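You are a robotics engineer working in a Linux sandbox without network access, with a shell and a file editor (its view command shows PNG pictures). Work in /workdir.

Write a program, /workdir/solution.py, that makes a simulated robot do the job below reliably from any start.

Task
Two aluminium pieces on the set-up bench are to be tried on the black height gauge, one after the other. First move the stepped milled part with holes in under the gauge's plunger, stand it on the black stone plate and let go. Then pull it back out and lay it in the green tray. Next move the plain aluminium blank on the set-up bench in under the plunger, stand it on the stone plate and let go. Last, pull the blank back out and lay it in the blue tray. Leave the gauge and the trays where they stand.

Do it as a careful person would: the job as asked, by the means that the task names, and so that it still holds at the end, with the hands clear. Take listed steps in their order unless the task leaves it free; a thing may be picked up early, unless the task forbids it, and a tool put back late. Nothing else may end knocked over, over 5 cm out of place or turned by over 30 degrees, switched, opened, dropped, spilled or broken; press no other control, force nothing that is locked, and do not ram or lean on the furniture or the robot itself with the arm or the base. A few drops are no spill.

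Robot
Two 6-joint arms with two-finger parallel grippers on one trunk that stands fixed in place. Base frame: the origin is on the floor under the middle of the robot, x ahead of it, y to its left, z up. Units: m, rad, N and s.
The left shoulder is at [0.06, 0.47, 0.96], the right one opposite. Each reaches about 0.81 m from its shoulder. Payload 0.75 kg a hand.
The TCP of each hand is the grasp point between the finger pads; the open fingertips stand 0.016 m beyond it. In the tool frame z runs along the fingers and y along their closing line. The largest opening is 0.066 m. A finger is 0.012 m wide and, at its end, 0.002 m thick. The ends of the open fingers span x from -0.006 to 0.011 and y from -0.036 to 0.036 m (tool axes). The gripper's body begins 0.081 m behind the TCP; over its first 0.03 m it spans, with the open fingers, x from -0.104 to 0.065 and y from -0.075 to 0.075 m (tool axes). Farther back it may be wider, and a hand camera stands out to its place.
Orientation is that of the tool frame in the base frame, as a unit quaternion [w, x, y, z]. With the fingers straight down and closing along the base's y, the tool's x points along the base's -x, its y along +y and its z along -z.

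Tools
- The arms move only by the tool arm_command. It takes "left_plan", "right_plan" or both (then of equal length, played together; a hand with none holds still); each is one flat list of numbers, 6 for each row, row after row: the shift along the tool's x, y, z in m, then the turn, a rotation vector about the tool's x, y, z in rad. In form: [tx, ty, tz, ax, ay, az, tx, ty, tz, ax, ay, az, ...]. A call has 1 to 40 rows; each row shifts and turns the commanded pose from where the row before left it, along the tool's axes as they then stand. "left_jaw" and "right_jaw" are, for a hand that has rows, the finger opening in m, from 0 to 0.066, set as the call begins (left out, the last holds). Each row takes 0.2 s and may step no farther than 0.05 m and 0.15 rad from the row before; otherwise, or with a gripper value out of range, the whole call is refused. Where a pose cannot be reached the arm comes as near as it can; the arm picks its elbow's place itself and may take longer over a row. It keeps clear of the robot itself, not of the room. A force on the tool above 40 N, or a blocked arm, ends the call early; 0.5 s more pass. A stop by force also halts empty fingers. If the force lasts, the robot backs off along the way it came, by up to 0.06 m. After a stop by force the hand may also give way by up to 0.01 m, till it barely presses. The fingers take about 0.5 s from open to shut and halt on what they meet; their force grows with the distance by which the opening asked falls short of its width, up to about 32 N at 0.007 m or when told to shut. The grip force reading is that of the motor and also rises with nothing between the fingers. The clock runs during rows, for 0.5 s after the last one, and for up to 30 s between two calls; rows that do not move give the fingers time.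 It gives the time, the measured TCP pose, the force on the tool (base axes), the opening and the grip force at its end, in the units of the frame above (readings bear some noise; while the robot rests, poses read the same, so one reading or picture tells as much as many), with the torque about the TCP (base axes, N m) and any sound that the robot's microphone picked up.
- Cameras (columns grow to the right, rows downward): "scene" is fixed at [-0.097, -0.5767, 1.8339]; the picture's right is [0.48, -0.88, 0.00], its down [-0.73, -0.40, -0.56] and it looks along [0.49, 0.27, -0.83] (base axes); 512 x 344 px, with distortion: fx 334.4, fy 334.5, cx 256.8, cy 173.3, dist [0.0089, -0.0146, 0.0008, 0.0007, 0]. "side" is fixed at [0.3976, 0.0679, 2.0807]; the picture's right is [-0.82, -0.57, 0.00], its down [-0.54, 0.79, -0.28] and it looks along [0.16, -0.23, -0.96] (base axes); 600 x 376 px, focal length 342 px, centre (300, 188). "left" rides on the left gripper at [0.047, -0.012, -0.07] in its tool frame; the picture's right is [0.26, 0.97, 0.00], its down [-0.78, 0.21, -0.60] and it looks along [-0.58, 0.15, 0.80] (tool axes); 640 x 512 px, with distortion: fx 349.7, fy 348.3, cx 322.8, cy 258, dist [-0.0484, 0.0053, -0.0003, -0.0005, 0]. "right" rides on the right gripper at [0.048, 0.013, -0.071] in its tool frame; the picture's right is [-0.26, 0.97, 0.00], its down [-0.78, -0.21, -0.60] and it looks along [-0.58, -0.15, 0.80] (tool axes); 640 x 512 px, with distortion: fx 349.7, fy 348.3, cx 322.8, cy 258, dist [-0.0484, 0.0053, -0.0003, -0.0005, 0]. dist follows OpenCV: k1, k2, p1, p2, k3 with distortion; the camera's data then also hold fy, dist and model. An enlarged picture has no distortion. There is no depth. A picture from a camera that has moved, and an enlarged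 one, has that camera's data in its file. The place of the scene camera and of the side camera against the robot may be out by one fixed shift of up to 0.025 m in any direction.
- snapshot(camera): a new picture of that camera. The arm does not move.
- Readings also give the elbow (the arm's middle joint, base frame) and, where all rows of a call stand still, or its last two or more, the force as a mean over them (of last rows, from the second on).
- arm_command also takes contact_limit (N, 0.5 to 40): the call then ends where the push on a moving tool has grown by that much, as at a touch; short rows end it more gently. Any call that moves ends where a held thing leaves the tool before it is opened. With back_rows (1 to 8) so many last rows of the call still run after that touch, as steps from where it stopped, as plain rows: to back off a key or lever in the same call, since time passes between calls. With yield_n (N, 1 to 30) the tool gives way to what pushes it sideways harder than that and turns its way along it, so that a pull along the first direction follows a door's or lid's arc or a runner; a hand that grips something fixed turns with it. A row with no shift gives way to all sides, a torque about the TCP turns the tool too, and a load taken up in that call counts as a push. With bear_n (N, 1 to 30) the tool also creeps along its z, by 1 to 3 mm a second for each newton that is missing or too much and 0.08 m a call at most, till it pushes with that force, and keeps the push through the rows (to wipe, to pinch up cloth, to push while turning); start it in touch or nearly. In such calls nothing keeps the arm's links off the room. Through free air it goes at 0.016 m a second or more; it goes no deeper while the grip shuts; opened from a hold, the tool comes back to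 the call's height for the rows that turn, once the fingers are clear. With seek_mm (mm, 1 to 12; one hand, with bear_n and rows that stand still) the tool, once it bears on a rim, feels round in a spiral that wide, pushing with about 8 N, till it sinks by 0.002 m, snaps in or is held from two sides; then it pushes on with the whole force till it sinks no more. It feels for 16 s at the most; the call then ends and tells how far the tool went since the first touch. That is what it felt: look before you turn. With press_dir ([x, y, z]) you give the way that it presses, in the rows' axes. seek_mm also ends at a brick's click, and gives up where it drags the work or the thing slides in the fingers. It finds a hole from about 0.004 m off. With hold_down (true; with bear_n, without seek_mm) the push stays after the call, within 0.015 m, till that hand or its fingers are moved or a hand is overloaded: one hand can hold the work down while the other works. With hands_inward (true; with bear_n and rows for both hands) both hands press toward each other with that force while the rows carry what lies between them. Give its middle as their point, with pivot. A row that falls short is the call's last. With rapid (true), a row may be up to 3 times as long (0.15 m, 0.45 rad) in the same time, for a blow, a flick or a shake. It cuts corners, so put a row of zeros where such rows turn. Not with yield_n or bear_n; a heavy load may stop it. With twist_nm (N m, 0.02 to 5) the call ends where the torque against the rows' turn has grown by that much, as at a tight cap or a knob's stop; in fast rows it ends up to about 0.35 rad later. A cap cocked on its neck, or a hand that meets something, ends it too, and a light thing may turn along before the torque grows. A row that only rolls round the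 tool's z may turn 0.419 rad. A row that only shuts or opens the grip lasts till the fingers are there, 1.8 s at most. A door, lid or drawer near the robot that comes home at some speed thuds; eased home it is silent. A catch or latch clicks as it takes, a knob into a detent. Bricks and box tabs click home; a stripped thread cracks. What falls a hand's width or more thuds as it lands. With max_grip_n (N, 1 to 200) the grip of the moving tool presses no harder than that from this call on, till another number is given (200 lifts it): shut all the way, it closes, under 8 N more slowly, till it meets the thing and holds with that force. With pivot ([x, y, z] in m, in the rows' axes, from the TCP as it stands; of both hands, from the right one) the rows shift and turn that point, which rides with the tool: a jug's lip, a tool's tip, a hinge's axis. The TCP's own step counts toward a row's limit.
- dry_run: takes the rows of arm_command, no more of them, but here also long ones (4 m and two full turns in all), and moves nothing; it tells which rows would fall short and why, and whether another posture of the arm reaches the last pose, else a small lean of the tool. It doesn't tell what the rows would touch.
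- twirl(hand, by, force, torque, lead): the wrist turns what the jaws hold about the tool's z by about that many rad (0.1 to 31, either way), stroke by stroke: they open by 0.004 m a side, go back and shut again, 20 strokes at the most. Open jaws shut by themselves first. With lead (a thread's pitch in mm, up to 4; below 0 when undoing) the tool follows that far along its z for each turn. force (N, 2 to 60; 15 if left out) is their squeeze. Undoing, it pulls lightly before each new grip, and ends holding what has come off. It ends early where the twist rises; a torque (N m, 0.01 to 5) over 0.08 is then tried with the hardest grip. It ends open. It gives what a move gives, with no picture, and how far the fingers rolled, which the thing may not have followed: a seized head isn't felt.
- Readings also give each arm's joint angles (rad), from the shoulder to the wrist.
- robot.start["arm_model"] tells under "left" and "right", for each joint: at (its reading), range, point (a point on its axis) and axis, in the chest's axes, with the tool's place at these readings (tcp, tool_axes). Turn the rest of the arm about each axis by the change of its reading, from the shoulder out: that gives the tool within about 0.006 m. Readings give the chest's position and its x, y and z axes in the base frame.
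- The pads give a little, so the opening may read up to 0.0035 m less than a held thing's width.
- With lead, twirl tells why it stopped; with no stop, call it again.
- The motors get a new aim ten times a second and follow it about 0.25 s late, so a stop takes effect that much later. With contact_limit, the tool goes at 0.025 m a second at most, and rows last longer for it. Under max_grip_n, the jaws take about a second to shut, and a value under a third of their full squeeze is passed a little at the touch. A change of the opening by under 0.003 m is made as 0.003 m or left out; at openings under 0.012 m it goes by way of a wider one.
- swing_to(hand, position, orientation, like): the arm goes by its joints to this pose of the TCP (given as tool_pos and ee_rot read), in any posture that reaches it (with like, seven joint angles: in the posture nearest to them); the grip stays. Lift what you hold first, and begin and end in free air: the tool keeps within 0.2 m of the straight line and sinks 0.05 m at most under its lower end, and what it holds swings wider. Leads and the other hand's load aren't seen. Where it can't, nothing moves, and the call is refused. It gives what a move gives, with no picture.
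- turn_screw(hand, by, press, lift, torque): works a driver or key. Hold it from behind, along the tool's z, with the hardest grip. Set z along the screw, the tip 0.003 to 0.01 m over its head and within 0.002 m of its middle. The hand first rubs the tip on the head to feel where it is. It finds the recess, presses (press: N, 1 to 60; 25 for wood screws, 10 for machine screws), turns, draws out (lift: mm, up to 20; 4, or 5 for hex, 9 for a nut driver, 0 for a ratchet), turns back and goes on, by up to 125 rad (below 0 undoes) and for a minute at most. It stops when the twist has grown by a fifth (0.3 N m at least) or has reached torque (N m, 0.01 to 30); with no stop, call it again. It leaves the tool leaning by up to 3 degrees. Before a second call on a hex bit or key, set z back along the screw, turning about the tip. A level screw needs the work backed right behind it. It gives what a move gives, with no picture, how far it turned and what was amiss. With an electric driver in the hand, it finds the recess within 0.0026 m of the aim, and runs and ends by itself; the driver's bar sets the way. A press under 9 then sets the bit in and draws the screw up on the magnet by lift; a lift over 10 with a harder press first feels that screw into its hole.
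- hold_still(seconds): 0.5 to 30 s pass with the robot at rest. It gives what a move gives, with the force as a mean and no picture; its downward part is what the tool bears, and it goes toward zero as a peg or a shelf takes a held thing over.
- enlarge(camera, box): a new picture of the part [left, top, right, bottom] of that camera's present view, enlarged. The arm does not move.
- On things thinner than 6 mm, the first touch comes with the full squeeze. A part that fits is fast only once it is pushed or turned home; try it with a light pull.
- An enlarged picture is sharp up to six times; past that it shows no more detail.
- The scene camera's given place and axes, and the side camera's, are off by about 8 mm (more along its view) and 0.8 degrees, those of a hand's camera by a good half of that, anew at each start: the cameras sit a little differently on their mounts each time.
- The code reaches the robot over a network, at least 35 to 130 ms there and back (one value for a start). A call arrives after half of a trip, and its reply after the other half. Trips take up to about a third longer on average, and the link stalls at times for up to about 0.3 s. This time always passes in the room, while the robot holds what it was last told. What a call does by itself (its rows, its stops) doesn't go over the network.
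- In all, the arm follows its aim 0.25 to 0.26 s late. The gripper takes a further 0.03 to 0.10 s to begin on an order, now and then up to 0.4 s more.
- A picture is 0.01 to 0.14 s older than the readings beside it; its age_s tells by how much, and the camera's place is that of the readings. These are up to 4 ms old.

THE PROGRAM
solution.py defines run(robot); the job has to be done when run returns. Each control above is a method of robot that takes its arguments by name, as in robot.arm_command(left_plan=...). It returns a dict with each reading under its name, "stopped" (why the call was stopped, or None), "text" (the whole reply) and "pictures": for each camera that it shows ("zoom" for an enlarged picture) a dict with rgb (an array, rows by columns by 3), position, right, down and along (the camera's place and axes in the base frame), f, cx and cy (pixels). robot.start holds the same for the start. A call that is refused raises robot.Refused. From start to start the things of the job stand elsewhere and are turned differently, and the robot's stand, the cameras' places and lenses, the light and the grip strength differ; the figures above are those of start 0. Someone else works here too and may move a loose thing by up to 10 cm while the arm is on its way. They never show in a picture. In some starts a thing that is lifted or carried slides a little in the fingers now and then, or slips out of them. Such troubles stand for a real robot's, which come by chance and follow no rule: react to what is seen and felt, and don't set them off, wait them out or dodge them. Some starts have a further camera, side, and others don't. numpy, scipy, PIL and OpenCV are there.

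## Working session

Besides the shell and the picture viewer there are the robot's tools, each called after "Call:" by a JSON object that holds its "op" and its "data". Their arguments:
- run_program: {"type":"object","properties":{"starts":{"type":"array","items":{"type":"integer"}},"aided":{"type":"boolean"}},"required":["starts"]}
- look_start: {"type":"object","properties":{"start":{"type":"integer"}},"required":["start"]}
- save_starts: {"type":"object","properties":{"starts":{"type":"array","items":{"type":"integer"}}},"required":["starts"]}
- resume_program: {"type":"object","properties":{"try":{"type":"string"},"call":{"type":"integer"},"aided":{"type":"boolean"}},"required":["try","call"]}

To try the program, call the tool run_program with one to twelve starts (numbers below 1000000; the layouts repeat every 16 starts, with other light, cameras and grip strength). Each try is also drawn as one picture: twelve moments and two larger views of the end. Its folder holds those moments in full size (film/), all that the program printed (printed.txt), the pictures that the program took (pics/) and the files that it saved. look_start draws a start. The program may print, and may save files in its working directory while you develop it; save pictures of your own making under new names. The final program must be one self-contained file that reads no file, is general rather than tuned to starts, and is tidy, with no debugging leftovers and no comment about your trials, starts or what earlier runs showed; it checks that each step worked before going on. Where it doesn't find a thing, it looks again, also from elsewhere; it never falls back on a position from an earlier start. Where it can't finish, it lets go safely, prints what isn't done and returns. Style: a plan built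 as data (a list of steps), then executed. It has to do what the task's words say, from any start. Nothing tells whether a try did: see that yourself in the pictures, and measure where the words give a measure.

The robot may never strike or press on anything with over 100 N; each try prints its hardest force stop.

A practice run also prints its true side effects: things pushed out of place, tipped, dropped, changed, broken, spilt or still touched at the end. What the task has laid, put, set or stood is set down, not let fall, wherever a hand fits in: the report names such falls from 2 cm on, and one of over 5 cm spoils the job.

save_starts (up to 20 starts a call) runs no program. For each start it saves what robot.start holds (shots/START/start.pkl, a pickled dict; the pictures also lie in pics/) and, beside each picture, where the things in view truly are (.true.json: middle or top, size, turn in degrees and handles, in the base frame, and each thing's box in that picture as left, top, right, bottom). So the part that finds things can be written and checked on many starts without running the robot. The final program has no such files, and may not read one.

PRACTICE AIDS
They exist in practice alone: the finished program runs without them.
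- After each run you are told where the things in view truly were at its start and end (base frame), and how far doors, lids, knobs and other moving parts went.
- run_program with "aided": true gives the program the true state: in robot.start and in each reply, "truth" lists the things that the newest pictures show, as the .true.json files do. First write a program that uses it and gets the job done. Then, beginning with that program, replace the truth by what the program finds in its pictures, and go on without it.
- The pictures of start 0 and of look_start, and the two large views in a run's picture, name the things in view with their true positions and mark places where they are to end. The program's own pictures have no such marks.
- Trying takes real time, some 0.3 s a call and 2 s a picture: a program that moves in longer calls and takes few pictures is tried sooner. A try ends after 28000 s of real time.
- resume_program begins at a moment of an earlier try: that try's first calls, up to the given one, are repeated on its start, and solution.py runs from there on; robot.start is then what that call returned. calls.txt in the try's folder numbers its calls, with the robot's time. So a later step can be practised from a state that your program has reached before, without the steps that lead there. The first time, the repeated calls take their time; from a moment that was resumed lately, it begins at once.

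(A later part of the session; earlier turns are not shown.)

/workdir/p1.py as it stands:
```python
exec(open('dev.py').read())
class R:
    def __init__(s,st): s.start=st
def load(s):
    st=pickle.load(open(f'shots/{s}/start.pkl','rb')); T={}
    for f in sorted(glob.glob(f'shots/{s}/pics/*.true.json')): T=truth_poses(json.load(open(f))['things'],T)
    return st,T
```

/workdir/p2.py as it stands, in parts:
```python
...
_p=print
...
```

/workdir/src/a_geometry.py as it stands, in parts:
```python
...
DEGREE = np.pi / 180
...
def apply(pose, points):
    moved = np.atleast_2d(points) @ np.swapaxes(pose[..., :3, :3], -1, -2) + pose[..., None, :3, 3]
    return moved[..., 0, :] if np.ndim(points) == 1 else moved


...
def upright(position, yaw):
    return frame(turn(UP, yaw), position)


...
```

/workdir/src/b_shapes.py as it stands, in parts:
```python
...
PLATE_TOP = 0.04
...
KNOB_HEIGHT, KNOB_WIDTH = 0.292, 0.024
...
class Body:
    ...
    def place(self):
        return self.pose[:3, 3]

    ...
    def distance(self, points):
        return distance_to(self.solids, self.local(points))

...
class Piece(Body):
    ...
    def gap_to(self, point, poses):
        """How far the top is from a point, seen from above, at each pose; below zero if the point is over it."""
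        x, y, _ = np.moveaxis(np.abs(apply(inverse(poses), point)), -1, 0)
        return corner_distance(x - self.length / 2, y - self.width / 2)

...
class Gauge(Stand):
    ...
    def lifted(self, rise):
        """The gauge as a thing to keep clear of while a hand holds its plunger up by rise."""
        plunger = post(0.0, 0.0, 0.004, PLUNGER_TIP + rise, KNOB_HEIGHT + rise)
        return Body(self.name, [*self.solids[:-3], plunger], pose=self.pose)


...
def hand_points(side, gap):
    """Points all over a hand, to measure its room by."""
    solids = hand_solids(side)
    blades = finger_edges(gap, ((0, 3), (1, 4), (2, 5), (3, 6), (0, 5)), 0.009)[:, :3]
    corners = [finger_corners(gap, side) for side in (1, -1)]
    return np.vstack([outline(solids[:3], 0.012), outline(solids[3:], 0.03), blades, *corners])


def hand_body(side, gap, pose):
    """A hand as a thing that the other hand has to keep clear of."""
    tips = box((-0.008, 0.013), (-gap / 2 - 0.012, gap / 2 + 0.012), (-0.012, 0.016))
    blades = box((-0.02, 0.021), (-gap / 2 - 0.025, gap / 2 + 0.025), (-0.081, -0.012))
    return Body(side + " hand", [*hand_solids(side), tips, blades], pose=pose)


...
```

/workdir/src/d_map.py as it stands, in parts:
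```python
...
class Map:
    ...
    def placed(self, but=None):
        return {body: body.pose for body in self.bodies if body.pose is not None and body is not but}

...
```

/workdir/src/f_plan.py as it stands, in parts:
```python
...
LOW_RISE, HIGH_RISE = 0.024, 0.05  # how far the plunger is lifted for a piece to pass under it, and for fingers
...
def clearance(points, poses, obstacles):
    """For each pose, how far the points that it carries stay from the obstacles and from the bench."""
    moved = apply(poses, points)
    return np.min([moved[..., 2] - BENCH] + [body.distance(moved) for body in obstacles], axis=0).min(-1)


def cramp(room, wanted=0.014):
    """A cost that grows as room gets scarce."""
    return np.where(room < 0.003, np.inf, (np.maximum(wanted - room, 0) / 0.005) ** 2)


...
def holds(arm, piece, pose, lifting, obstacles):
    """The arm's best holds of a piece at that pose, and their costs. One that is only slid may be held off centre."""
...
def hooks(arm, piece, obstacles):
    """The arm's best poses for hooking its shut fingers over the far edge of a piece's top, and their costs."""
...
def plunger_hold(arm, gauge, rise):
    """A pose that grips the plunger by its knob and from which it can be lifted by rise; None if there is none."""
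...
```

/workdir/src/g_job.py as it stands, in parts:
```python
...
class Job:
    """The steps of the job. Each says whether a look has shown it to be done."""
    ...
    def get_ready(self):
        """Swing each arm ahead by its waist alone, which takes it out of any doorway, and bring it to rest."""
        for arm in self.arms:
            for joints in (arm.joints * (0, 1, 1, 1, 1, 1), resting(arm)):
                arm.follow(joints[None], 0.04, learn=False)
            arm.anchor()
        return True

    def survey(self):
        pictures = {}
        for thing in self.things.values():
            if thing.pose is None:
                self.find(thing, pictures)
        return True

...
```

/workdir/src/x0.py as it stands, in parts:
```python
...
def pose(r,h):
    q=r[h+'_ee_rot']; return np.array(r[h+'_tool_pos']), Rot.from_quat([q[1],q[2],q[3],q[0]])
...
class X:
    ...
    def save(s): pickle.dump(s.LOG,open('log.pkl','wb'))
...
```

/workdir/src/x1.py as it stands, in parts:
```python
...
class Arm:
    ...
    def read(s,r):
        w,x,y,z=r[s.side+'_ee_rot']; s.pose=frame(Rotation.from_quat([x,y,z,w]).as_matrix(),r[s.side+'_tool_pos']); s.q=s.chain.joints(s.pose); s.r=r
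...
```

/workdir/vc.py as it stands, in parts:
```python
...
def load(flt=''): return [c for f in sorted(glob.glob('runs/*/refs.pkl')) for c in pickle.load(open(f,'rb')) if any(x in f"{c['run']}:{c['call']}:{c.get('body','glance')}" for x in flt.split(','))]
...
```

```bash
cd /workdir && cat src/e_arm.py; sed -n 1,254p src/b_shapes.py
```

```text
# --------------------------------------------------------------------------
# Moving an arm
# --------------------------------------------------------------------------

class Setback(Exception):
    """Something did not go as planned; the step may be tried again."""


class Overload(Setback):
    """An arm has stopped because of the force on it."""


class Shortfall(Setback):
    """An arm has not got to a pose that it was sent to."""


Held = namedtuple("Held", "body hold width")  # hold is the tool's pose in the body's frame


def friction(joints, load):
    """How far each joint's aim has to lead it to make it go backward (first row) and forward (second row)."""
    lifting = 0.03 + 0.03 * np.sin(joints[1])
    leads = np.array([[-0.003, -lifting, -0.014, -0.004, -0.006, -0.003], [0.003, -0.002, 0.004, 0.005, 0.004, 0.003]])
    return leads - load * np.array([0.0, 0.028, 0.013, 0.0, 0.006, 0.0])


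class Arm:
    """An arm with its hand and camera. Joints are as they read; poses are where the tool truly is."""

    LOW = np.array([-1.5, -0.6, 0.25, -2.5, 0.17, -2.8])
    HIGH = np.array([1.5, 1.5, 2.45, 2.5, 2.1, 2.8])
    LEVERS = np.array([0.7, 0.6, 0.45, 0.2, 0.2, 0.2])
    OFFSET_DOUBT = np.array([1.6, 1.0, 1.5, 4.0, 2.0, 3.0]) * DEGREE
    LOCAL_DOUBT = np.array([0.0025] * 3 + [0.009] * 3)
    STRENGTH = 14.5  # N m that the shoulder can be trusted to raise

    def __init__(self, robot, side, chart):
        self.robot, self.side, self.map = robot, side, chart
        self.chain = Chain(robot.start["arm_model"][side], np.array(robot.start["chest position"]))
        self.read(robot.start)
        self.aim = self.last_look = self.chain.pose(self.joints)
        self.bias = np.zeros((2, 6))  # what the joints need beyond friction()
        self.errors = np.zeros(12)  # offsets of the joints, then a nudge of the tool that holds only nearby
        self.mount = self.given_mount = inverse(self.aim) @ camera_pose(robot.start["pictures"][side])
        self.mount_quality = 0.0
        self.held = None
        self.load = 0.0  # kg that the hand bears; below zero it presses down
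        self.points = hand_points(side, OPEN)
        chart.loosen(self, np.r_[self.OFFSET_DOUBT, self.LOCAL_DOUBT])

    def read(self, reply):
        rotation = Rotation.from_quat(np.roll(reply[self.side + "_ee_rot"], -1)).as_matrix()
        self.joints = self.chain.joints(frame(rotation, reply[self.side + "_tool_pos"]))
        self.gap = reply[self.side + "_finger_gap"]

    def pose_at(self, joints, errors=None):
        errors = self.errors if errors is None else errors
        return nudged(self.chain.pose(joints + errors[:6]), errors[6:])

    @property
    def pose(self):
        return self.pose_at(self.joints)

    def distance(self, points):
        return np.linalg.norm((points - self.chain.shoulder)[..., :2], axis=-1)

    def joints_for(self, poses, least_bend=0.27):
        """Joints for the poses; out of reach, those that come nearest."""
        return self.chain.joints(nudged(poses, -self.errors[6:]), least_bend + self.errors[2]) - self.errors[:6]

    def effort(self, poses, load=0.0, least_bend=0.1):
        """A cost that grows as the elbow or the wrist straightens, and is infinite beyond the joints' limits."""
        joints = self.joints_for(poses, least_bend)
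        cost = (np.maximum(0.75 - joints[..., 2], 0) / 0.35) ** 2 + (np.maximum(0.5 - joints[..., 4], 0) / 0.25) ** 2
        cost += load * (np.maximum(0.9 - joints[..., 2], 0) / 0.1) ** 2
        return np.where(((joints > self.LOW) & (joints < self.HIGH)).all(-1), cost, np.inf)

    def overstrain(self, joints, load):
        """By how much the torque of the arm's weight and its load is beyond the shoulder's strength."""
        reach = self.distance(self.chain.pose(joints)[..., :3, 3])
        return np.maximum(5.5 * np.sin(joints[..., 1]) + (11.3 + 9.8 * load) * reach - self.STRENGTH, 0.0)

    def slopes(self):
        camera = self.pose @ self.mount
        return np.column_stack([difference(self.pose_at(self.joints, self.errors + step) @ self.mount, camera)
                                for step in np.eye(12) * 1e-5]) / 1e-5

    def adjust(self, change):
        self.errors = self.errors + change

    def view(self):
        """A picture from the hand. The fingers in it show how the camera sits on the hand, and are then covered."""
        picture = self.robot.snapshot(camera=self.side)["pictures"][self.side]
        reading = camera_pose(picture) @ inverse(self.given_mount)
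        keep = np.exp(-separation(reading, self.last_look) / 0.2)
        self.joints, self.last_look = self.chain.joints(reading), reading
        self.errors[6:] *= keep
        self.map.loosen(self, np.r_[[0.0005] * 6, self.LOCAL_DOUBT * np.sqrt(1 - keep ** 2)], np.repeat([1.0, keep], 6))
        if self.mount_quality < 0.85:
            prior = np.diag(np.repeat([0.003, 0.006, 1e-6, 1e-6], 3) ** 2)
            fingers = {seen_fingers(self.side, self.gap): frame()}
            fit = find_camera(View(picture, self, self.given_mount), prior, fingers)
            if fit.overall > self.mount_quality:
                self.mount, self.mount_quality = fit.camera, fit.overall
        view = View(picture, self, self.pose @ self.mount, 0.625)
        for side in (1, -1):
            view.cover(apply(self.pose, finger_corners(self.gap, side)))
        if self.held:
            view.cover(apply(self.pose @ inverse(self.held.hold), self.held.body.points), 8)
        return view

    def send(self, aims, **options):
        """Command the arm through the poses, in rows that are short enough."""
        rows = []
        for aim in aims:
            for pose in straight(self.aim, aim, 0.028)[1:]:
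                step, self.aim = inverse(self.aim) @ pose, pose
                rows.append(np.r_[step[:3, 3], turn_vector(step[:3, :3])])
        for first in range(0, len(rows), 40):
            plan = np.ravel(rows[first:first + 40]).tolist()
            try:
                reply = self.robot.arm_command(**{self.side + "_plan": plan}, **options)
            except self.robot.Refused as refusal:
                self.anchor()
                raise Setback(f"the {self.side} arm refused to move: {refusal}") from refusal
            self.read(reply)
            stop, short = reply["stopped"], any("reach" in key for key in reply)
            if stop or short:
                self.anchor()
                kind = Shortfall if not stop else Overload if "force" in stop else Setback
                raise kind(f"the {self.side} arm was held up: {stop or 'a pose is out of its reach'}")

    def anchor(self):
        """Set the robot's aim to where the arm stands, so that it is known."""
        self.aim = self.chain.pose(self.joints)
        orientation = np.roll(Rotation.from_matrix(self.aim[:3, :3]).as_quat(), 1).tolist()
        with suppress(self.robot.Refused):
            self.read(self.robot.swing_to(hand=self.side, position=self.aim[:3, 3].tolist(), orientation=orientation))

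    def follow(self, route, pace, learn=True):
        """Go through the joints of the route. A stretched arm may read its own friction as a bump; it tries on."""
        for tries_left in (2, 1, 0):
            try:
                return self.drive(route, pace, learn)
            except Overload:
                if not tries_left or self.joints[2] > 0.85:
                    raise
                route = route[np.linalg.norm((route - self.joints) * self.LEVERS, axis=1).argmin():]

    def drive(self, route, pace, learn):
        """Command the route, easing in and out, and lead each joint by as much as it will trail."""
        if self.load > 0 and self.overstrain(self.joints, self.load) and route[-1, 1] > self.joints[1] - 0.04:
            route = self.chain.leant(route, self.joints[1])
        route = np.vstack([self.joints, route])
        lengths = np.r_[0.0, np.cumsum(np.linalg.norm(np.diff(route, axis=0) * self.LEVERS, axis=1))]
        shares = (1 - np.cos(np.linspace(0, np.pi, int(1.6 * lengths[-1] / pace) + 3))) / 2
        goals = np.column_stack([np.interp(shares * lengths[-1], lengths, column) for column in route.T])
        at, run, aims = self.joints, np.zeros(6), []
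        for goal in goals[1:]:
            step = np.where(np.abs(goal - at) > 0.001, goal - at, 0.0)
            run = np.where(step * run < 0, step, run + step)
            backward, forward = friction(goal, self.load) + self.bias
            leads = (forward + backward) / 2 + np.sign(run) * (forward - backward) / 2
            aims += [at + leads] * (not aims)
            at = at + step
            aims.append(at + leads)
        self.send(self.chain.pose(np.array(aims + aims[-1:])))
        if learn:
            missed = np.array([run < 0, run > 0]) * np.clip(at - self.joints, -0.02, 0.02)
            self.bias = np.clip(self.bias + missed, -0.03, 0.03)

    def settle(self, pose, tolerance=0.0015, tries=4):
        """Close in on a pose that the arm has come near."""
        goal = self.joints_for(pose)
        for _ in range(tries):
            if separation(self.pose, self.pose_at(goal), 0.05) < tolerance:
                break
            self.follow(goal[None], 0.01)

    def line(self, pose, pace=0.015, learn=True):
        self.follow(self.joints_for(straight(self.pose, pose, 0.01)[1:]), pace, learn)

    def reach(self, pose, tolerance=0.0015):
        self.line(pose)
        self.settle(pose, tolerance)

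    def jaw(self, opening, force=200.0):
        with suppress(Shortfall):
            self.send([self.aim] * 4, **{self.side + "_jaw": opening}, max_grip_n=force)


# --------------------------------------------------------------------------
# Shapes of the things
# --------------------------------------------------------------------------

BENCH = 0.85
WORK_MIDDLE, WORK_HALF = np.array([(0.64, -0.08), (0.17, 0.77)])  # the strip of the bench that the arms can reach
TRAY_FLOOR, TRAY_RIM = 0.004, 0.021
PLATE_TOP = 0.04
PLUNGER_TIP = 0.07
KNOB_HEIGHT, KNOB_WIDTH = 0.292, 0.024
OPEN = 0.066
SEEN, SURE, CERTAIN = 0.5, 0.66, 0.77  # how well a picture has to bear a body out
PAD = frame(position=(0.004, 0.0, 0.01))  # where the fingers touch what they grip, in the tool frame
FINGERTIP = frame(position=(0.006, 0.0, 0.016))


def box(x, y, z):
    """A box between the given (low, high) bounds, as centre, half size and corner radius."""
    bounds = np.array([x, y, z], float)
    return np.r_[bounds.mean(1), np.ptp(bounds, axis=1) / 2, 0.0]


def block(width, length, bottom, top):
    return box((-length / 2, length / 2), (-width / 2, width / 2), (bottom, top))


def post(x, y, radius, bottom, top):
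    return np.array([x, y, (bottom + top) / 2, radius, radius, (top - bottom) / 2, radius])


def distance_to(solids, points, limit=0.04):
    """How far each point is from the nearest of the solids, up to a limit; below zero inside."""
    result = np.full(points.shape[:-1], limit)
    x, y, z = np.moveaxis(points, -1, 0).copy()
    for cx, cy, cz, hx, hy, hz, radius in solids:
        near = (np.abs(x - cx) < hx + limit) & (np.abs(y - cy) < hy + limit) & (np.abs(z - cz) < hz + limit)
        side = corner_distance(np.abs(x[near] - cx) - hx + radius, np.abs(y[near] - cy) - hy + radius) - radius
        result[near] = np.minimum(result[near], corner_distance(side, np.abs(z[near] - cz) - hz))
    return result


def corner_distance(a, b):
    return np.hypot(np.maximum(a, 0), np.maximum(b, 0)) + np.minimum(np.maximum(a, b), 0)


def edge(start, end, spacing, faces=np.zeros(6), radius=0.0):
    """Rows for short bits of an edge: place, extent, the normals of the faces there, and an outline's offset."""
    count = max(1, round(np.linalg.norm(end - start) / spacing))
    step = (end - start) / count
    return [np.r_[start + step * (i + 0.5), step, np.ravel(faces), radius] for i in range(count)]


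def edges_of(solids, spacing, trim=0.0):
    """Rows for the edges of the boxes, less trim at each end, and for the outlines of the posts."""
    rows, axes = [], np.eye(3)
    for solid in solids:
        centre, half, radius = solid[:3], solid[3:6], solid[6]
        for along in range(3):
            run = axes[along] * (half[along] - trim)
            if radius == 0 and half[along] > trim + 0.002:
                for a, b in ((1, 1), (1, -1), (-1, 1), (-1, -1)):
                    faces = a * axes[along - 1], b * axes[along - 2]
                    middle = centre + (faces[0] + faces[1]) * half
                    rows += edge(middle - run, middle + run, spacing, faces)
        if radius:
            run = UP * half[2]
            for side in (radius, -radius):
                rows += edge(centre - run, centre + run, spacing, radius=side)
    return np.array(rows)


def outline(solids, spacing):
    """Points along the edges of boxes, with their corners."""
    edges = edges_of(solids, spacing)
    ends = np.vstack([edges[:, :3] + side * edges[:, 3:6] for side in (-0.5, 0.5)])
    return np.unique(ends.round(5), axis=0)


class Body:
    """A rigid thing: solids to keep clear of, edges to find it by, and its pose, with the origin at its foot."""

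    yaws = span(-90, 80, 10) * DEGREE
    colour = None
    sure = SURE  # how well a picture has to bear it out for no other place to be tried
    fallen = False  # whether it has been let fall and not seen since

    def __init__(self, name, solids, edges=np.zeros((0, 13)), pose=None):
        self.name, self.solids, self.pose = name, np.array(solids), pose
        self.edges = edges[distance_to(self.solids, edges[:, :3]) + np.abs(edges[:, 12]) > -0.001]
        corners = np.vstack([self.solids[:, :3] + side * self.solids[:, 3:6] for side in (-1, 1)])
        self.middle, self.radius = (corners.min(0) + corners.max(0)) / 2, np.linalg.norm(np.ptp(corners, axis=0)) / 2

    @property
    def place(self):
        return self.pose[:3, 3]

    @property
    def yaw(self):
        return bearing(self.pose[:, 0])

    @property
    def is_tilted(self):
        return tilt_of(self.pose) > 0.001

    def local(self, points):
        return apply(inverse(self.pose), points)

    def distance(self, points):
        return distance_to(self.solids, self.local(points))

    def doubt(self, shift, angle):
        """Doubts about the six numbers of its pose. What stands upright can only have moved on its level."""
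        return np.repeat([shift, angle], 3) * (1 if self.is_tilted else np.array([1, 1, 0, 0, 0, 1]))

    def adjust(self, change):
        self.pose = nudged(self.pose, change)


class Piece(Body):
    """A work piece, long along its x; the last of its solids is the one to grip.

    tipping is how it can raise the plunger by itself, coming from the side, tipped on a long edge of its foot. Each
    stage gives the degrees that it leans toward the plunger, the millimetres that the nearer edge of its top is beyond
    the plunger, and the millimetres that it is lifted off the plate.
    """

    def __init__(self, name, solids, tipping):
        super().__init__(name, solids, edges_of(solids, 0.005))
        self.tipping = tipping
        self.length, self.width = 2 * self.solids[-1, 3:5]
        self.height = self.solids[-1, 2] + self.solids[-1, 5]
        masses = 2700 * np.prod(2 * self.solids[:, 3:6], axis=1)
        self.mass, self.middle = masses.sum(), masses @ self.solids[:, :3] / masses.sum()
        self.points = outline(self.solids[np.unique([0, len(solids) - 1])], 0.012)
        self.raised = np.maximum(self.points, (-1.0, -1.0, 0.016))  # the same, clear of what the piece stands on

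    def gap_to(self, point, poses):
        """How far the top is from a point, seen from above, at each pose; below zero if the point is over it."""
        x, y, _ = np.moveaxis(np.abs(apply(inverse(poses), point)), -1, 0)
        return corner_distance(x - self.length / 2, y - self.width / 2)

    def lean(self, pose):
        """How far the piece is from standing, at that pose. A plain block stands either way up."""
        return np.abs(wrapped(tilt_of(pose), np.pi)) if len(self.solids) == 1 else tilt_of(pose)


def milled_part():
    """The stepped part. Tipped away from the plunger, it scoops that up with its flange and carries it over its top."""
    lugs = [box((side * 0.0295, side * 0.038), (-0.0155, 0.0155), (0.0065, 0.0135)) for side in (1, -1)]
    return Piece("milled part", [block(0.05, 0.08, 0.0, 0.0065), *lugs, block(0.028, 0.055, 0.0065, 0.038)],
                 [(0, -12, 0), (-30, -16, 0), (-60, -18, 7), (-60, -3, 7), (-45, 3, 7), (-24, 11, 7)])


def blank():
    """The plain block. Tipped toward the plunger, it gets an edge under the tip and is then lifted against that."""
    return Piece("blank", [block(0.05, 0.08, 0.0, 0.04)], [(0, -15, 0), (26, -15, 0), (50, -13, 0), (50, 5, 0),
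                                                           (50, 9, 12), (50, 22, 8), (48, 23, 0), (25, 27, 0)])


class Stand(Body):
    """A thing to stand pieces on; the first of its solids bears them."""

    def margin(self, points):
        """How far inside the bearing face the points lie, seen from above."""
        return (self.solids[0, 3:5] - np.abs(self.local(points)[..., :2] - self.solids[0, :2])).min(-1)

    def height_under(self, points):
        """The height of its foot, rim and all, under each of the points; zero beside it."""
        foot = self.solids[self.solids[:, 2] < PLATE_TOP]
        over = (np.abs(self.local(points)[..., None, :2] - foot[:, :2]) < foot[:, 3:5]).all(-1)
        return (over * (BENCH + foot[:, 2] + foot[:, 5])).max(-1)


class Tray(Stand):
    """A tray; colour is the channel that outshines the others. Being nearly square, it also fits fairly crosswise."""

    yaws = span(-90, 85, 5) * DEGREE
    sure = 0.9

    def __init__(self, name, colour):
        walls = [box((-0.124, 0.124), (side * 0.107, side * 0.114), (0.0, TRAY_RIM)) for side in (1, -1)]
        walls += [box((side * 0.117, side * 0.124), (-0.114, 0.114), (0.0, TRAY_RIM)) for side in (1, -1)]
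        edges = edges_of([block(0.229, 0.249, 0.0, TRAY_RIM)], 0.01, trim=0.012)
        super().__init__(name, [block(0.214, 0.234, 0.0, TRAY_FLOOR), *walls], edges)
        self.colour = colour


class Gauge(Stand):
    """The height gauge. Its origin lies under the plunger, and y runs from there to the column."""

    yaws = span(-30, 30, 6) * DEGREE

    def __init__(self):
        plate = box((-0.075, 0.075), (-0.065, 0.135), (0.0, PLATE_TOP))
        head = box((-0.029, 0.029), (-0.0145, 0.0145), (0.181, 0.2505))
        arm = box((-0.018, 0.018), (0.0145, 0.124), (0.204, 0.2345))
        column, aerial = post(0.0, 0.106, 0.014, PLATE_TOP, 0.29), post(0.024, 0.008, 0.0025, 0.251, 0.275)
        clamp = box((-0.045, -0.018), (0.096, 0.116), (0.21, 0.23))
        button = box((-0.007, 0.007), (-0.021, -0.0145), (0.187, 0.201))
        plunger = [post(0.0, 0.0, 0.004, PLUNGER_TIP, 0.181), post(0.0, 0.0, 0.004, 0.251, 0.273),
                   post(0.0, 0.0, KNOB_WIDTH / 2, KNOB_HEIGHT - 0.009, KNOB_HEIGHT + 0.009)]
        edges = np.vstack([edges_of([plate, column, aerial, *plunger], 0.007), edges_of([head, arm], 0.007, 0.006)])
        super().__init__("gauge", [plate, head, arm, column, aerial, clamp, button, *plunger], edges)

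    def lifted(self, rise):
        """The gauge as a thing to keep clear of while a hand holds its plunger up by rise."""
        plunger = post(0.0, 0.0, 0.004, PLUNGER_TIP + rise, KNOB_HEIGHT + rise)
        return Body(self.name, [*self.solids[:-3], plunger], pose=self.pose)


def finger_corners(gap, side):
    """Corners of a finger in the tool frame: the tip, the blade 56 mm behind it, the root, and the blade's window."""
    corners = np.array([(-0.0008, 0.0, 0.016), (0.0092, 0.0, 0.016), (0.0092, 0.0017, 0.016),
                        (-0.0191, 0.0046, -0.04), (0.0206, 0.0046, -0.04), (0.0206, 0.0252, -0.04),
                        (-0.028, 0.006, -0.066), (0.02, 0.006, -0.058),
                        (0.0034, 0.0015, -0.0022), (0.0112, 0.0046, -0.04), (-0.0092, 0.0046, -0.04)])
    return (corners + LEFT * gap / 2) * (1, side, 1)


def finger_edges(gap, pairs, spacing):
    fingers = [finger_corners(gap, side) for side in (1, -1)]
    return np.vstack([edge(corners[a], corners[b], spacing) for corners in fingers for a, b in pairs])


def hand_solids(side):
    """The finger rail, the bracket above it, the camera below it, and the gripper's body, in the tool frame."""
    camera = 0.0125 if side == "right" else -0.0125
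    return [box((-0.03, 0.03), (-0.075, 0.075), (-0.111, -0.081)),
            box((-0.104, -0.03), (-0.021, 0.021), (-0.12, -0.096)),
            box((0.046, 0.066), (camera - 0.01, camera + 0.01), (-0.09, -0.063)),
            box((-0.04, 0.04), (-0.035, 0.035), (-0.22, -0.111))]


def hand_points(side, gap):
    """Points all over a hand, to measure its room by."""
    solids = hand_solids(side)
    blades = finger_edges(gap, ((0, 3), (1, 4), (2, 5), (3, 6), (0, 5)), 0.009)[:, :3]
    corners = [finger_corners(gap, side) for side in (1, -1)]
    return np.vstack([outline(solids[:3], 0.012), outline(solids[3:], 0.03), blades, *corners])


def hand_body(side, gap, pose):
    """A hand as a thing that the other hand has to keep clear of."""
    tips = box((-0.008, 0.013), (-gap / 2 - 0.012, gap / 2 + 0.012), (-0.012, 0.016))
    blades = box((-0.02, 0.021), (-gap / 2 - 0.025, gap / 2 + 0.025), (-0.081, -0.012))
    return Body(side + " hand", [*hand_solids(side), tips, blades], pose=pose)


def seen_fingers(side, gap):
    """The fingers, with the edges that their own camera sees."""
    edges = finger_edges(gap, ((0, 1), (0, 3), (1, 4), (2, 5), (8, 9), (8, 10)), 0.003)
    return Body("fingers", hand_solids(side)[:1], edges)
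```

```bash
cd /workdir && cat > p17.py <<'EOF'
# p17.py LAYOUT m|b yaw : map of grips (l,r,H=held plunger), hooks (d) over the plate; _ = under plunger
exec(open('p2.py').read().split("if __name__")[0])
def ways_of(J,p):
    g=J.gauge; ob=list(J.map.placed(but=p)); hold=plunger_hold(J.left,g,HIGH_RISE)
    return [(a.side[0],a,ob) for a in J.arms]+([('H',J.right,[g.lifted(HIGH_RISE),hand_body('left',KNOB_WIDTH,hold)])] if hold is not None else [])
def grip_cost(a,p,pose,o):
    gr,c=holds(a,p,pose,False,o)
    return (c+cramp(clearance(hand_points(a.side,p.width),pose@gr,o))).min() if len(c) else np.inf
if __name__=='__main__':
  L=int(sys.argv[1]); st,T=load(L); J=Job(R(st)); J.get_ready(); J.survey(); g=J.gauge
  p=J.things[{'m':'milled part','b':'blank'}[sys.argv[2]]]; W=ways_of(J,p); ob=W[0][2]; rows={}
  for w in map(int,sys.argv[3:]):
    for x in (40,25,10,-5,-20,-35):
        s=''
        for y in (60,45,30,15,0,-15,-30):
            p.pose=g.pose@upright((x/1e3,y/1e3,PLATE_TOP),w*DEGREE); t=''
            if p.distance(apply(g.pose,(0,.106,.043)))<.014: s+='    .'; continue
            for n,a,o in W:
                if grip_cost(a,p,p.pose,o)<25: t+=n
            if not t and any(hooks(a,p,ob)[1].min(initial=99)<25 for a in J.arms): t='d'
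            s+=(('_' if p.gap_to(g.place,p.pose)<.004 else '')+(t or '#')).rjust(5)
        rows[x]=rows.get(x,'')+s+' |'
  _p('L',L,sys.argv[2:],(g.place[:2]*1e3).round()); [_p(f'{x:4d}',r) for x,r in rows.items()]
EOF
(python3 p17.py 6 m 30 60 90 120; python3 p17.py 8 m 30 60 90 120;  python3 p17.py 1 m 30 60 90 120) > o1.txt 2>&1 & (python3 p17.py 6 b 30 60 90 120; python3 p17.py 7 b 30 60 90 120; python3 p17.py 3 m 30 60 90 120) > o2.txt 2>&1; wait; cat o1.txt o2.txt | head -50
```

```text
L 6 ['m', '30', '60', '90', '120'] [670.  77.]
  40     #    #    #    #    #    #    # |    #    #    #    #    #    #    # |    #    #    #    #    #    #    # |    #    #    #    #    #    #    # |
  25     #    d    #   _#   _#    #   rH |    #    d    #   _#    #    #    # |    .    #    #    #    #    #    # |    .    d    #    #    #   _#    # |
  10     l    d    d   _l   _#  _rH   rH |    .    d   _d   _#   _#   _#   rH |    .    l   _d   _d   _l   _#   _# |    .    d    d   _d   _#   _#   _# |
  -5     .    l    l   _l  _rH  _rH   rH |    .    d    d   _l _rlH  _rH  _rH |    .    l   _d   _d   _l   _d   _d |    .    d   _d   _d   _#   _d   rH |
 -20     .    l    l  rlH _rlH  _rH   rH |    .    l    l  rlH _rlH _rlH   rH |    .    l    l    l    l    l    l |    l    d    d   _l   _l  rlH  rlH |
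 -35     .    l  rlH  rlH  rlH  rlH  rlH |    l    l  rlH  rlH  rlH  rlH  rlH |    .    l    l    l    l    l    l |    l    l    l    l  rlH  rlH  rlH |
L 8 ['m', '30', '60', '90', '120'] [648.  75.]
  40     #    #    #    #    #    #    # |    #    #    #    #    #    #   rH |    #    #    #    #    #    #    # |    #    #    #    #    #    #    # |
  25     #    #    #   _#   _#   rH   rH |    #    #    #   _#    #   rH   rH |    .    #    d    #    #    #    # |    .    #    d    #    #   _#    # |
  10     l    d    d   _l _rlH  _rH   rH |    .    d   _d   _#  _rH  _rH   rH |    .    l   _d   _d   _l   _#   _d |    .    d    d   _d   _#   _#   _H |
  -5     .    l   lH _rlH _rlH _rlH   rH |    .    d    d   _H _rlH  _rH  _rH |    .    l   _d   _d   _l   _d   _d |    .    d   _d   _d  _rH  _rH   rH |
 -20     .  rlH  rlH  rlH _rlH _rlH   rH |    .    l   lH  rlH _rlH _rlH   rH |    .    l    l    l    l    l  rlH |    l    l    d _rlH _rlH  rlH  rlH |
 -35     .  rlH  rlH  rlH  rlH  rlH  rlH |    l  rlH  rlH  rlH  rlH  rlH  rlH |    .    l    l    l  rlH  rlH  rlH |    l    l    l  rlH  rlH  rlH  rlH |
L 1 ['m', '30', '60', '90', '120'] [620. -68.]
  40     #    #    #    #    d    d    r |    #    #    #    #    d    r    r |    #    #    #    #    r    r    r |    #    #    #    #    d    d    d |
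  25     #    #    #   _r   _d    r    r |    #    #    r   _#    r    r    r |    .    #    #    r    r    r    r |    .    #    #    #    d   _d    d |
  10     r    d    #   _r   _r   _r    r |    .    r   _r   _r   _r   _r    r |    .   rl   _r   _r   _r   _r   _r |    .    d    d   _#   _d   _d   _d |
  -5     .    r    r   _r   _r   _r    r |    .    d    l  _rl  _rl   _r   _r |    .    r   _r   _r   _r   _r   _r |    .    d   _d   _d   _r   _r    r |
 -20     .    r    r    r   _r   _r    r |    .    l   rl   rl  _rl  _rl    r |    .   rl    r    r    r    r    r |    r    r    d  _rl  _rl   rl   rl |
 -35     .    r    r   rl    r    r   rl |   rl   rl   rl   rl   rl   rl   rl |    .   rl   rl    r    r    r    r |   rl   rl   rl   rl   rl   rl   rl |
L 6 ['b', '30', '60', '90', '120'] [670.  77.]
  40     #    #    #   _#   _#    #   rH |    #    #    #   _#    #    #    # |    #    #    #    #    #    #    # |    l    l    #    #    #   _#    # |
  25     #    #   _l   _#   _#  _rH   rH |    #    #   _#   _#   _#    #   rH |    .    #   _#   _#   _#   _#   _# |    .    l    #    #   _#   _#   _# |
  10     l    d   _l   _l  _rH  _rH   rH |    .   _d   _#   _#  _rH  _rH  _rH |    .    l   _l   _#   _#   _#   _# |    .    d   _d   _#   _#   _#   _# |
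  -5     .    l   _l _rlH _rlH  _rH  _rH |    .   _d   _d  _rH  _rH  _rH  _rH |    .    l   _l   _d   _#   _#   _# |    .   _d   _d   _d   _#   _l   _l |
 -20     .    l  rlH _rlH _rlH  _rH  _rH |    .    d   rH  _rH  _rH  _rH  _rH |    .    d   _d   _d   _#   _d   _d |    d    d   _l   _l   _l   _l    l |
 -35     .  rlH  rlH  rlH _rlH _rlH   rH |    d   rH   rH   rH   rH  _rH  _rH |    .    d    d    d    d    d   rH |    l    l   _l   _l    l    l    l |
L 7 ['b', '30', '60', '90', '120'] [638. 125.]
  40     #    #    l   _l   _l    #    l |    #    #    #   _#    #    #    # |    #    #    #    #    #    #    # |    l    l    #    #    #   _#    # |
  25     #    #   _l   _l   _l   _l    l |    #    #   _#   _#   _#    #   rH |    .    #   _#   _#   _#   _#   _# |    .    l    #    #   _#   _#   _# |
  10     l    #   _l   _l   _l _rlH  rlH |    .   _#   _#   _#   _#  _rH  _rH |    .    l   _l   _#   _#   _d   _d |    .    #   _#   _#   _#   _#   _d |
  -5     .    l   _l   _l _rlH _rlH _rlH |    .   _#   _#   _#  _rH  _rH  _rH |    .    l   _l   _#   _#   _d   _d |    .   _#   _#   _#   _#   _d   _d |
 -20     .    l    l _rlH _rlH _rlH _rlH |    .    d    d   _#  _rH  _rH  _rH |    .    d   _d   _d   _#   _d   _d |    d    d   _d   _l   _l   _l    l |
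 -35     .    l    l  rlH _rlH _rlH  rlH |    l    l   rH   rH   rH  _rH  _rH |    .    d    d    d    d    d   rH |    l    l   _l   _l    l    l    l |
L 3 ['m', '30', '60', '90', '120'] [620.  34.]
  40     #    #    #    #    H    H   rH |    #    #    #    H    H   rH   rH |    #    #    #    #    #    #    d |    #    #    #    #    #    H    H |
  25     #    d    H  _rH   _H   rH   rH |    #    d   rH   _H   rH   rH   rH |    .    #    #    #    #   rH   rH |    .    d    #    #    #   _H    H |
  10   rlH    H    H  _rH  _rH  _rH   rH |    .    #  _rH  _rH  _rH _rlH   rH |    .    l   _d   _H _rlH  _rH  _rH |    .    d    d  _rH  _rH   _H   _H |
  -5     .  rlH  rlH _rlH  _rH  _rH   rH |    .    H   lH _rlH _rlH  _rH  _rH |    .    l  _rH  _rH _rlH  _rH  _rH |    .    H   _H   _H  _rH  _rH   rH |
 -20     .  rlH  rlH  rlH _rlH  _rH   rH |    .   lH  rlH  rlH _rlH _rlH   rH |    .    l   lH   lH  rlH  rlH  rlH |  rlH   rH    H _rlH _rlH  rlH  rlH |
 -35     .  rlH  rlH  rlH  rlH   rH  rlH |  rlH  rlH  rlH  rlH  rlH  rlH  rlH |    .   lH   lH  rlH  rlH  rlH  rlH |  rlH  rlH  rlH  rlH  rlH  rlH  rlH |
```

```bash
cd /workdir && cat > p18.py <<'EOF'
# p18.py L m|b : grid of grip costs over the plate -> grid/L_m.npy
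exec(open('p17.py').read().split("if __name__=='__main__':\n  L")[0].replace("if __name__\")[0])","if __name__\")[0])"))
import os; os.makedirs('grid',exist_ok=True)
XS,YS,WS=np.arange(-50,61,10),np.arange(-50,71,10),np.arange(-90,90,15)
if __name__=='__main__':
 for arg in sys.argv[1:]:
  L=int(arg[:-1]); st,T=load(L); J=Job(R(st)); J.get_ready(); J.survey(); g=J.gauge
  p=J.things[{'m':'milled part','b':'blank'}[arg[-1]]]; W=ways_of(J,p); out=np.full((len(XS),len(YS),len(WS)),np.inf); t=time.time()
  for i,x in enumerate(XS):
    for j,y in enumerate(YS):
      for k,w in enumerate(WS):
        p.pose=g.pose@upright((x/1e3,y/1e3,PLATE_TOP),w*DEGREE)
        for n,a,o in W:
            out[i,j,k]=min(out[i,j,k],grip_cost(a,p,p.pose,o))
            if out[i,j,k]<15: break
  np.save(f'grid/{arg}.npy',out); _p(arg,(out<25).mean(),time.time()-t,flush=True)
EOF
python3 p18.py 6m 8m 1m 3m > o1.txt 2>&1 & python3 p18.py 6b 7b 8b 1b > o2.txt 2>&1; wait; cat o1.txt o2.txt | head -20
```

```text
6m 0.4983974358974359 47.647321701049805
8m 0.5576923076923077 50.361175775527954
1m 0.6832264957264957 57.43533134460449
3m 0.7297008547008547 51.48082661628723
6b 0.5170940170940171 57.82670998573303
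7b 0.5368589743589743 76.70288562774658
8b 0.5892094017094017 65.00142931938171
1b 0.7035256410256411 68.31201767921448
```

```bash
cd /workdir && cat src/a_geometry.py | sed -n 1,151p; ls runs/042_start118/ runs/042_start118/film | head -40
```

```text
"""Try two aluminium pieces on the height gauge, one after the other, and lay each in its tray.

The things are found by fitting their shapes to the edges in the pictures, and the same fits show where the hands
truly are. The plunger hangs lower than the pieces are tall, so each piece is first stood on the stone plate beside
it, and then slid in while the left hand holds the plunger up. Where that hand cannot reach, the piece is tipped so
that it raises the plunger by itself. A piece that slips out of the fingers is looked for and stood upright again.

PLAN, at the end, lists the steps. run() carries them out, and tries a step again until a look shows it to be done.
"""
from collections import namedtuple
from contextlib import suppress

import cv2
import numpy as np
from scipy.linalg import block_diag
from scipy.spatial.transform import Rotation

# --------------------------------------------------------------------------
# Frames: 4 x 4 matrices, singly or in stacks
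# --------------------------------------------------------------------------

AHEAD, LEFT, UP = np.eye(3)
DEGREE = np.pi / 180
inverse = np.linalg.inv


def frame(rotation=np.eye(3), position=np.zeros(3)):
    result = np.zeros(np.broadcast_shapes(np.shape(rotation)[:-2], np.shape(position)[:-1]) + (4, 4))
    result[..., :3, :3], result[..., :3, 3], result[..., 3, 3] = rotation, position, 1.0
    return result


def turn_vector(rotation):
    return Rotation.from_matrix(rotation).as_rotvec()


def turn(axis, angle):
    across = np.cross(np.eye(3), axis)
    angle = np.asarray(angle)[..., None, None]
    return np.eye(3) + np.sin(angle) * across + (1 - np.cos(angle)) * (across @ across)


def apply(pose, points):
    moved = np.atleast_2d(points) @ np.swapaxes(pose[..., :3, :3], -1, -2) + pose[..., None, :3, 3]
    return moved[..., 0, :] if np.ndim(points) == 1 else moved


def shifted(pose, shift):
    return frame(pose[..., :3, :3], pose[..., :3, 3] + shift)


def backed(pose, distance):
    """The tool's pose drawn back along its fingers."""
    return shifted(pose, -distance * pose[..., :3, 2])


def nudged(pose, change):
    """The pose shifted by the first three numbers of change, and turned on the spot by the last three."""
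    rotation = Rotation.from_rotvec(change[..., 3:]).as_matrix()
    return frame(rotation @ pose[..., :3, :3], pose[..., :3, 3] + change[..., :3])


def difference(pose, origin):
    """The change that nudges origin onto pose."""
    rotation = pose[..., :3, :3] @ np.swapaxes(origin[..., :3, :3], -1, -2)
    return np.concatenate([pose[..., :3, 3] - origin[..., :3, 3], turn_vector(rotation)], axis=-1)


def partway(start, end, share):
    return nudged(start, share * difference(end, start))


def separation(pose, origin, radius=0.1):
    """About how far a point that is radius away from a pose moves between the two."""
    change = difference(pose, origin)
    return np.linalg.norm(np.r_[change[:3], change[3:] * radius])


def level(heading):
    return turn(UP, heading)[..., 0]


def bearing(vector):
    return np.arctan2(vector[..., 1], vector[..., 0])


def tilt_of(pose):
    return np.arccos(np.clip(pose[..., 2, 2], -1.0, 1.0))


def wrapped(angle, period=2 * np.pi):
    return (angle + period / 2) % period - period / 2


def upright(position, yaw):
    return frame(turn(UP, yaw), position)


def tool_pose(position, heading, dip):
    """Fingers pointing along heading and down by dip, closing on a level line."""
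    return frame(turn(UP, heading) @ turn(LEFT, np.pi / 2 + dip), position)


def straight(start, end, step):
    """Evenly spaced poses on the straight way from start to end, both included."""
    count = int(separation(end, start, 0.2) / step) + 2
    return partway(start, end, np.linspace(0, 1, count)[:, None])


def combinations(*values):
    return [column.ravel() for column in np.meshgrid(*values, indexing="ij")]


def span(low, high, step):
    return np.arange(low, high + step / 2, step)


class Chain:
    """Kinematics of one arm. Its joints: waist, lean, bend of the elbow, and roll, pitch and twist of the wrist."""

    def __init__(self, model, chest):
        shoulder, elbow, wrist = (np.array(model["point"][i]) for i in (1, 3, 5))
        self.shoulder = shoulder + chest
        self.upper = np.linalg.norm(elbow - shoulder)
        self.fore = np.linalg.norm(wrist - elbow)
        self.hand = np.linalg.norm(model["tcp"] - wrist)

    def pose(self, joints):
        waist, lean, bend, roll, pitch, twist = np.moveaxis(joints, -1, 0)
        upper = turn(UP, waist) @ turn(LEFT, lean)
        fore = upper @ turn(LEFT, bend)
        hand = fore @ turn(UP, roll) @ turn(LEFT, pitch) @ turn(UP, twist)
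        return frame(hand, self.shoulder + (upper * self.upper + fore * self.fore + hand * self.hand)[..., 2])

    def joints(self, pose, least_bend=0.0):
        """Joints for a pose, elbow up; out of reach, those that stretch toward it with the least bend."""
        wrist = backed(pose, self.hand)[..., :3, 3] - self.shoulder
        cosine = ((wrist ** 2).sum(-1) - self.upper ** 2 - self.fore ** 2) / (2 * self.upper * self.fore)
        waist, bend = bearing(wrist), np.arccos(np.clip(cosine, -1.0, np.cos(least_bend)))
        lean = (np.arctan2(np.hypot(wrist[..., 0], wrist[..., 1]), wrist[..., 2])
                - np.arctan2(self.fore * np.sin(bend), self.upper + self.fore * np.cos(bend)))
        rest = turn(LEFT, -lean - bend) @ turn(UP, -waist) @ pose[..., :3, :3]
        return np.stack([waist, lean, bend, bearing(rest[..., 2]), np.arccos(np.clip(rest[..., 2, 2], -1.0, 1.0)),
                         np.arctan2(rest[..., 2, 1], -rest[..., 2, 0])], axis=-1)

    def leant(self, joints, lean):
        """The joints with at least that lean; the hand keeps its height and its attitude, and moves outward."""
        old, new, slope = joints[..., 1], np.maximum(joints[..., 1], lean), joints[..., 1] + joints[..., 2]
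        rise = np.clip(np.cos(slope) + (np.cos(old) - np.cos(new)) * self.upper / self.fore, -1.0, 1.0)
        out = self.upper * (np.sin(new) - np.sin(old)) + self.fore * (np.sin(np.arccos(rise)) - np.sin(slope))
        return self.joints(shifted(self.pose(joints), out[..., None] * level(joints[..., 0])))
runs/042_start118/:
calls.pkl
calls.txt
cases.pkl
ev.txt
falls.pkl
film
film.png
pics
printed.txt
solution.py
states.pkl

runs/042_start118/film:
00_0s.png
01_19s.png
02_43s.png
03_79s.png
04_105s.png
05_128s.png
06_172s.png
07_206s.png
08_263s.png
09_336s.png
10_398s.png
11_471s.png
```

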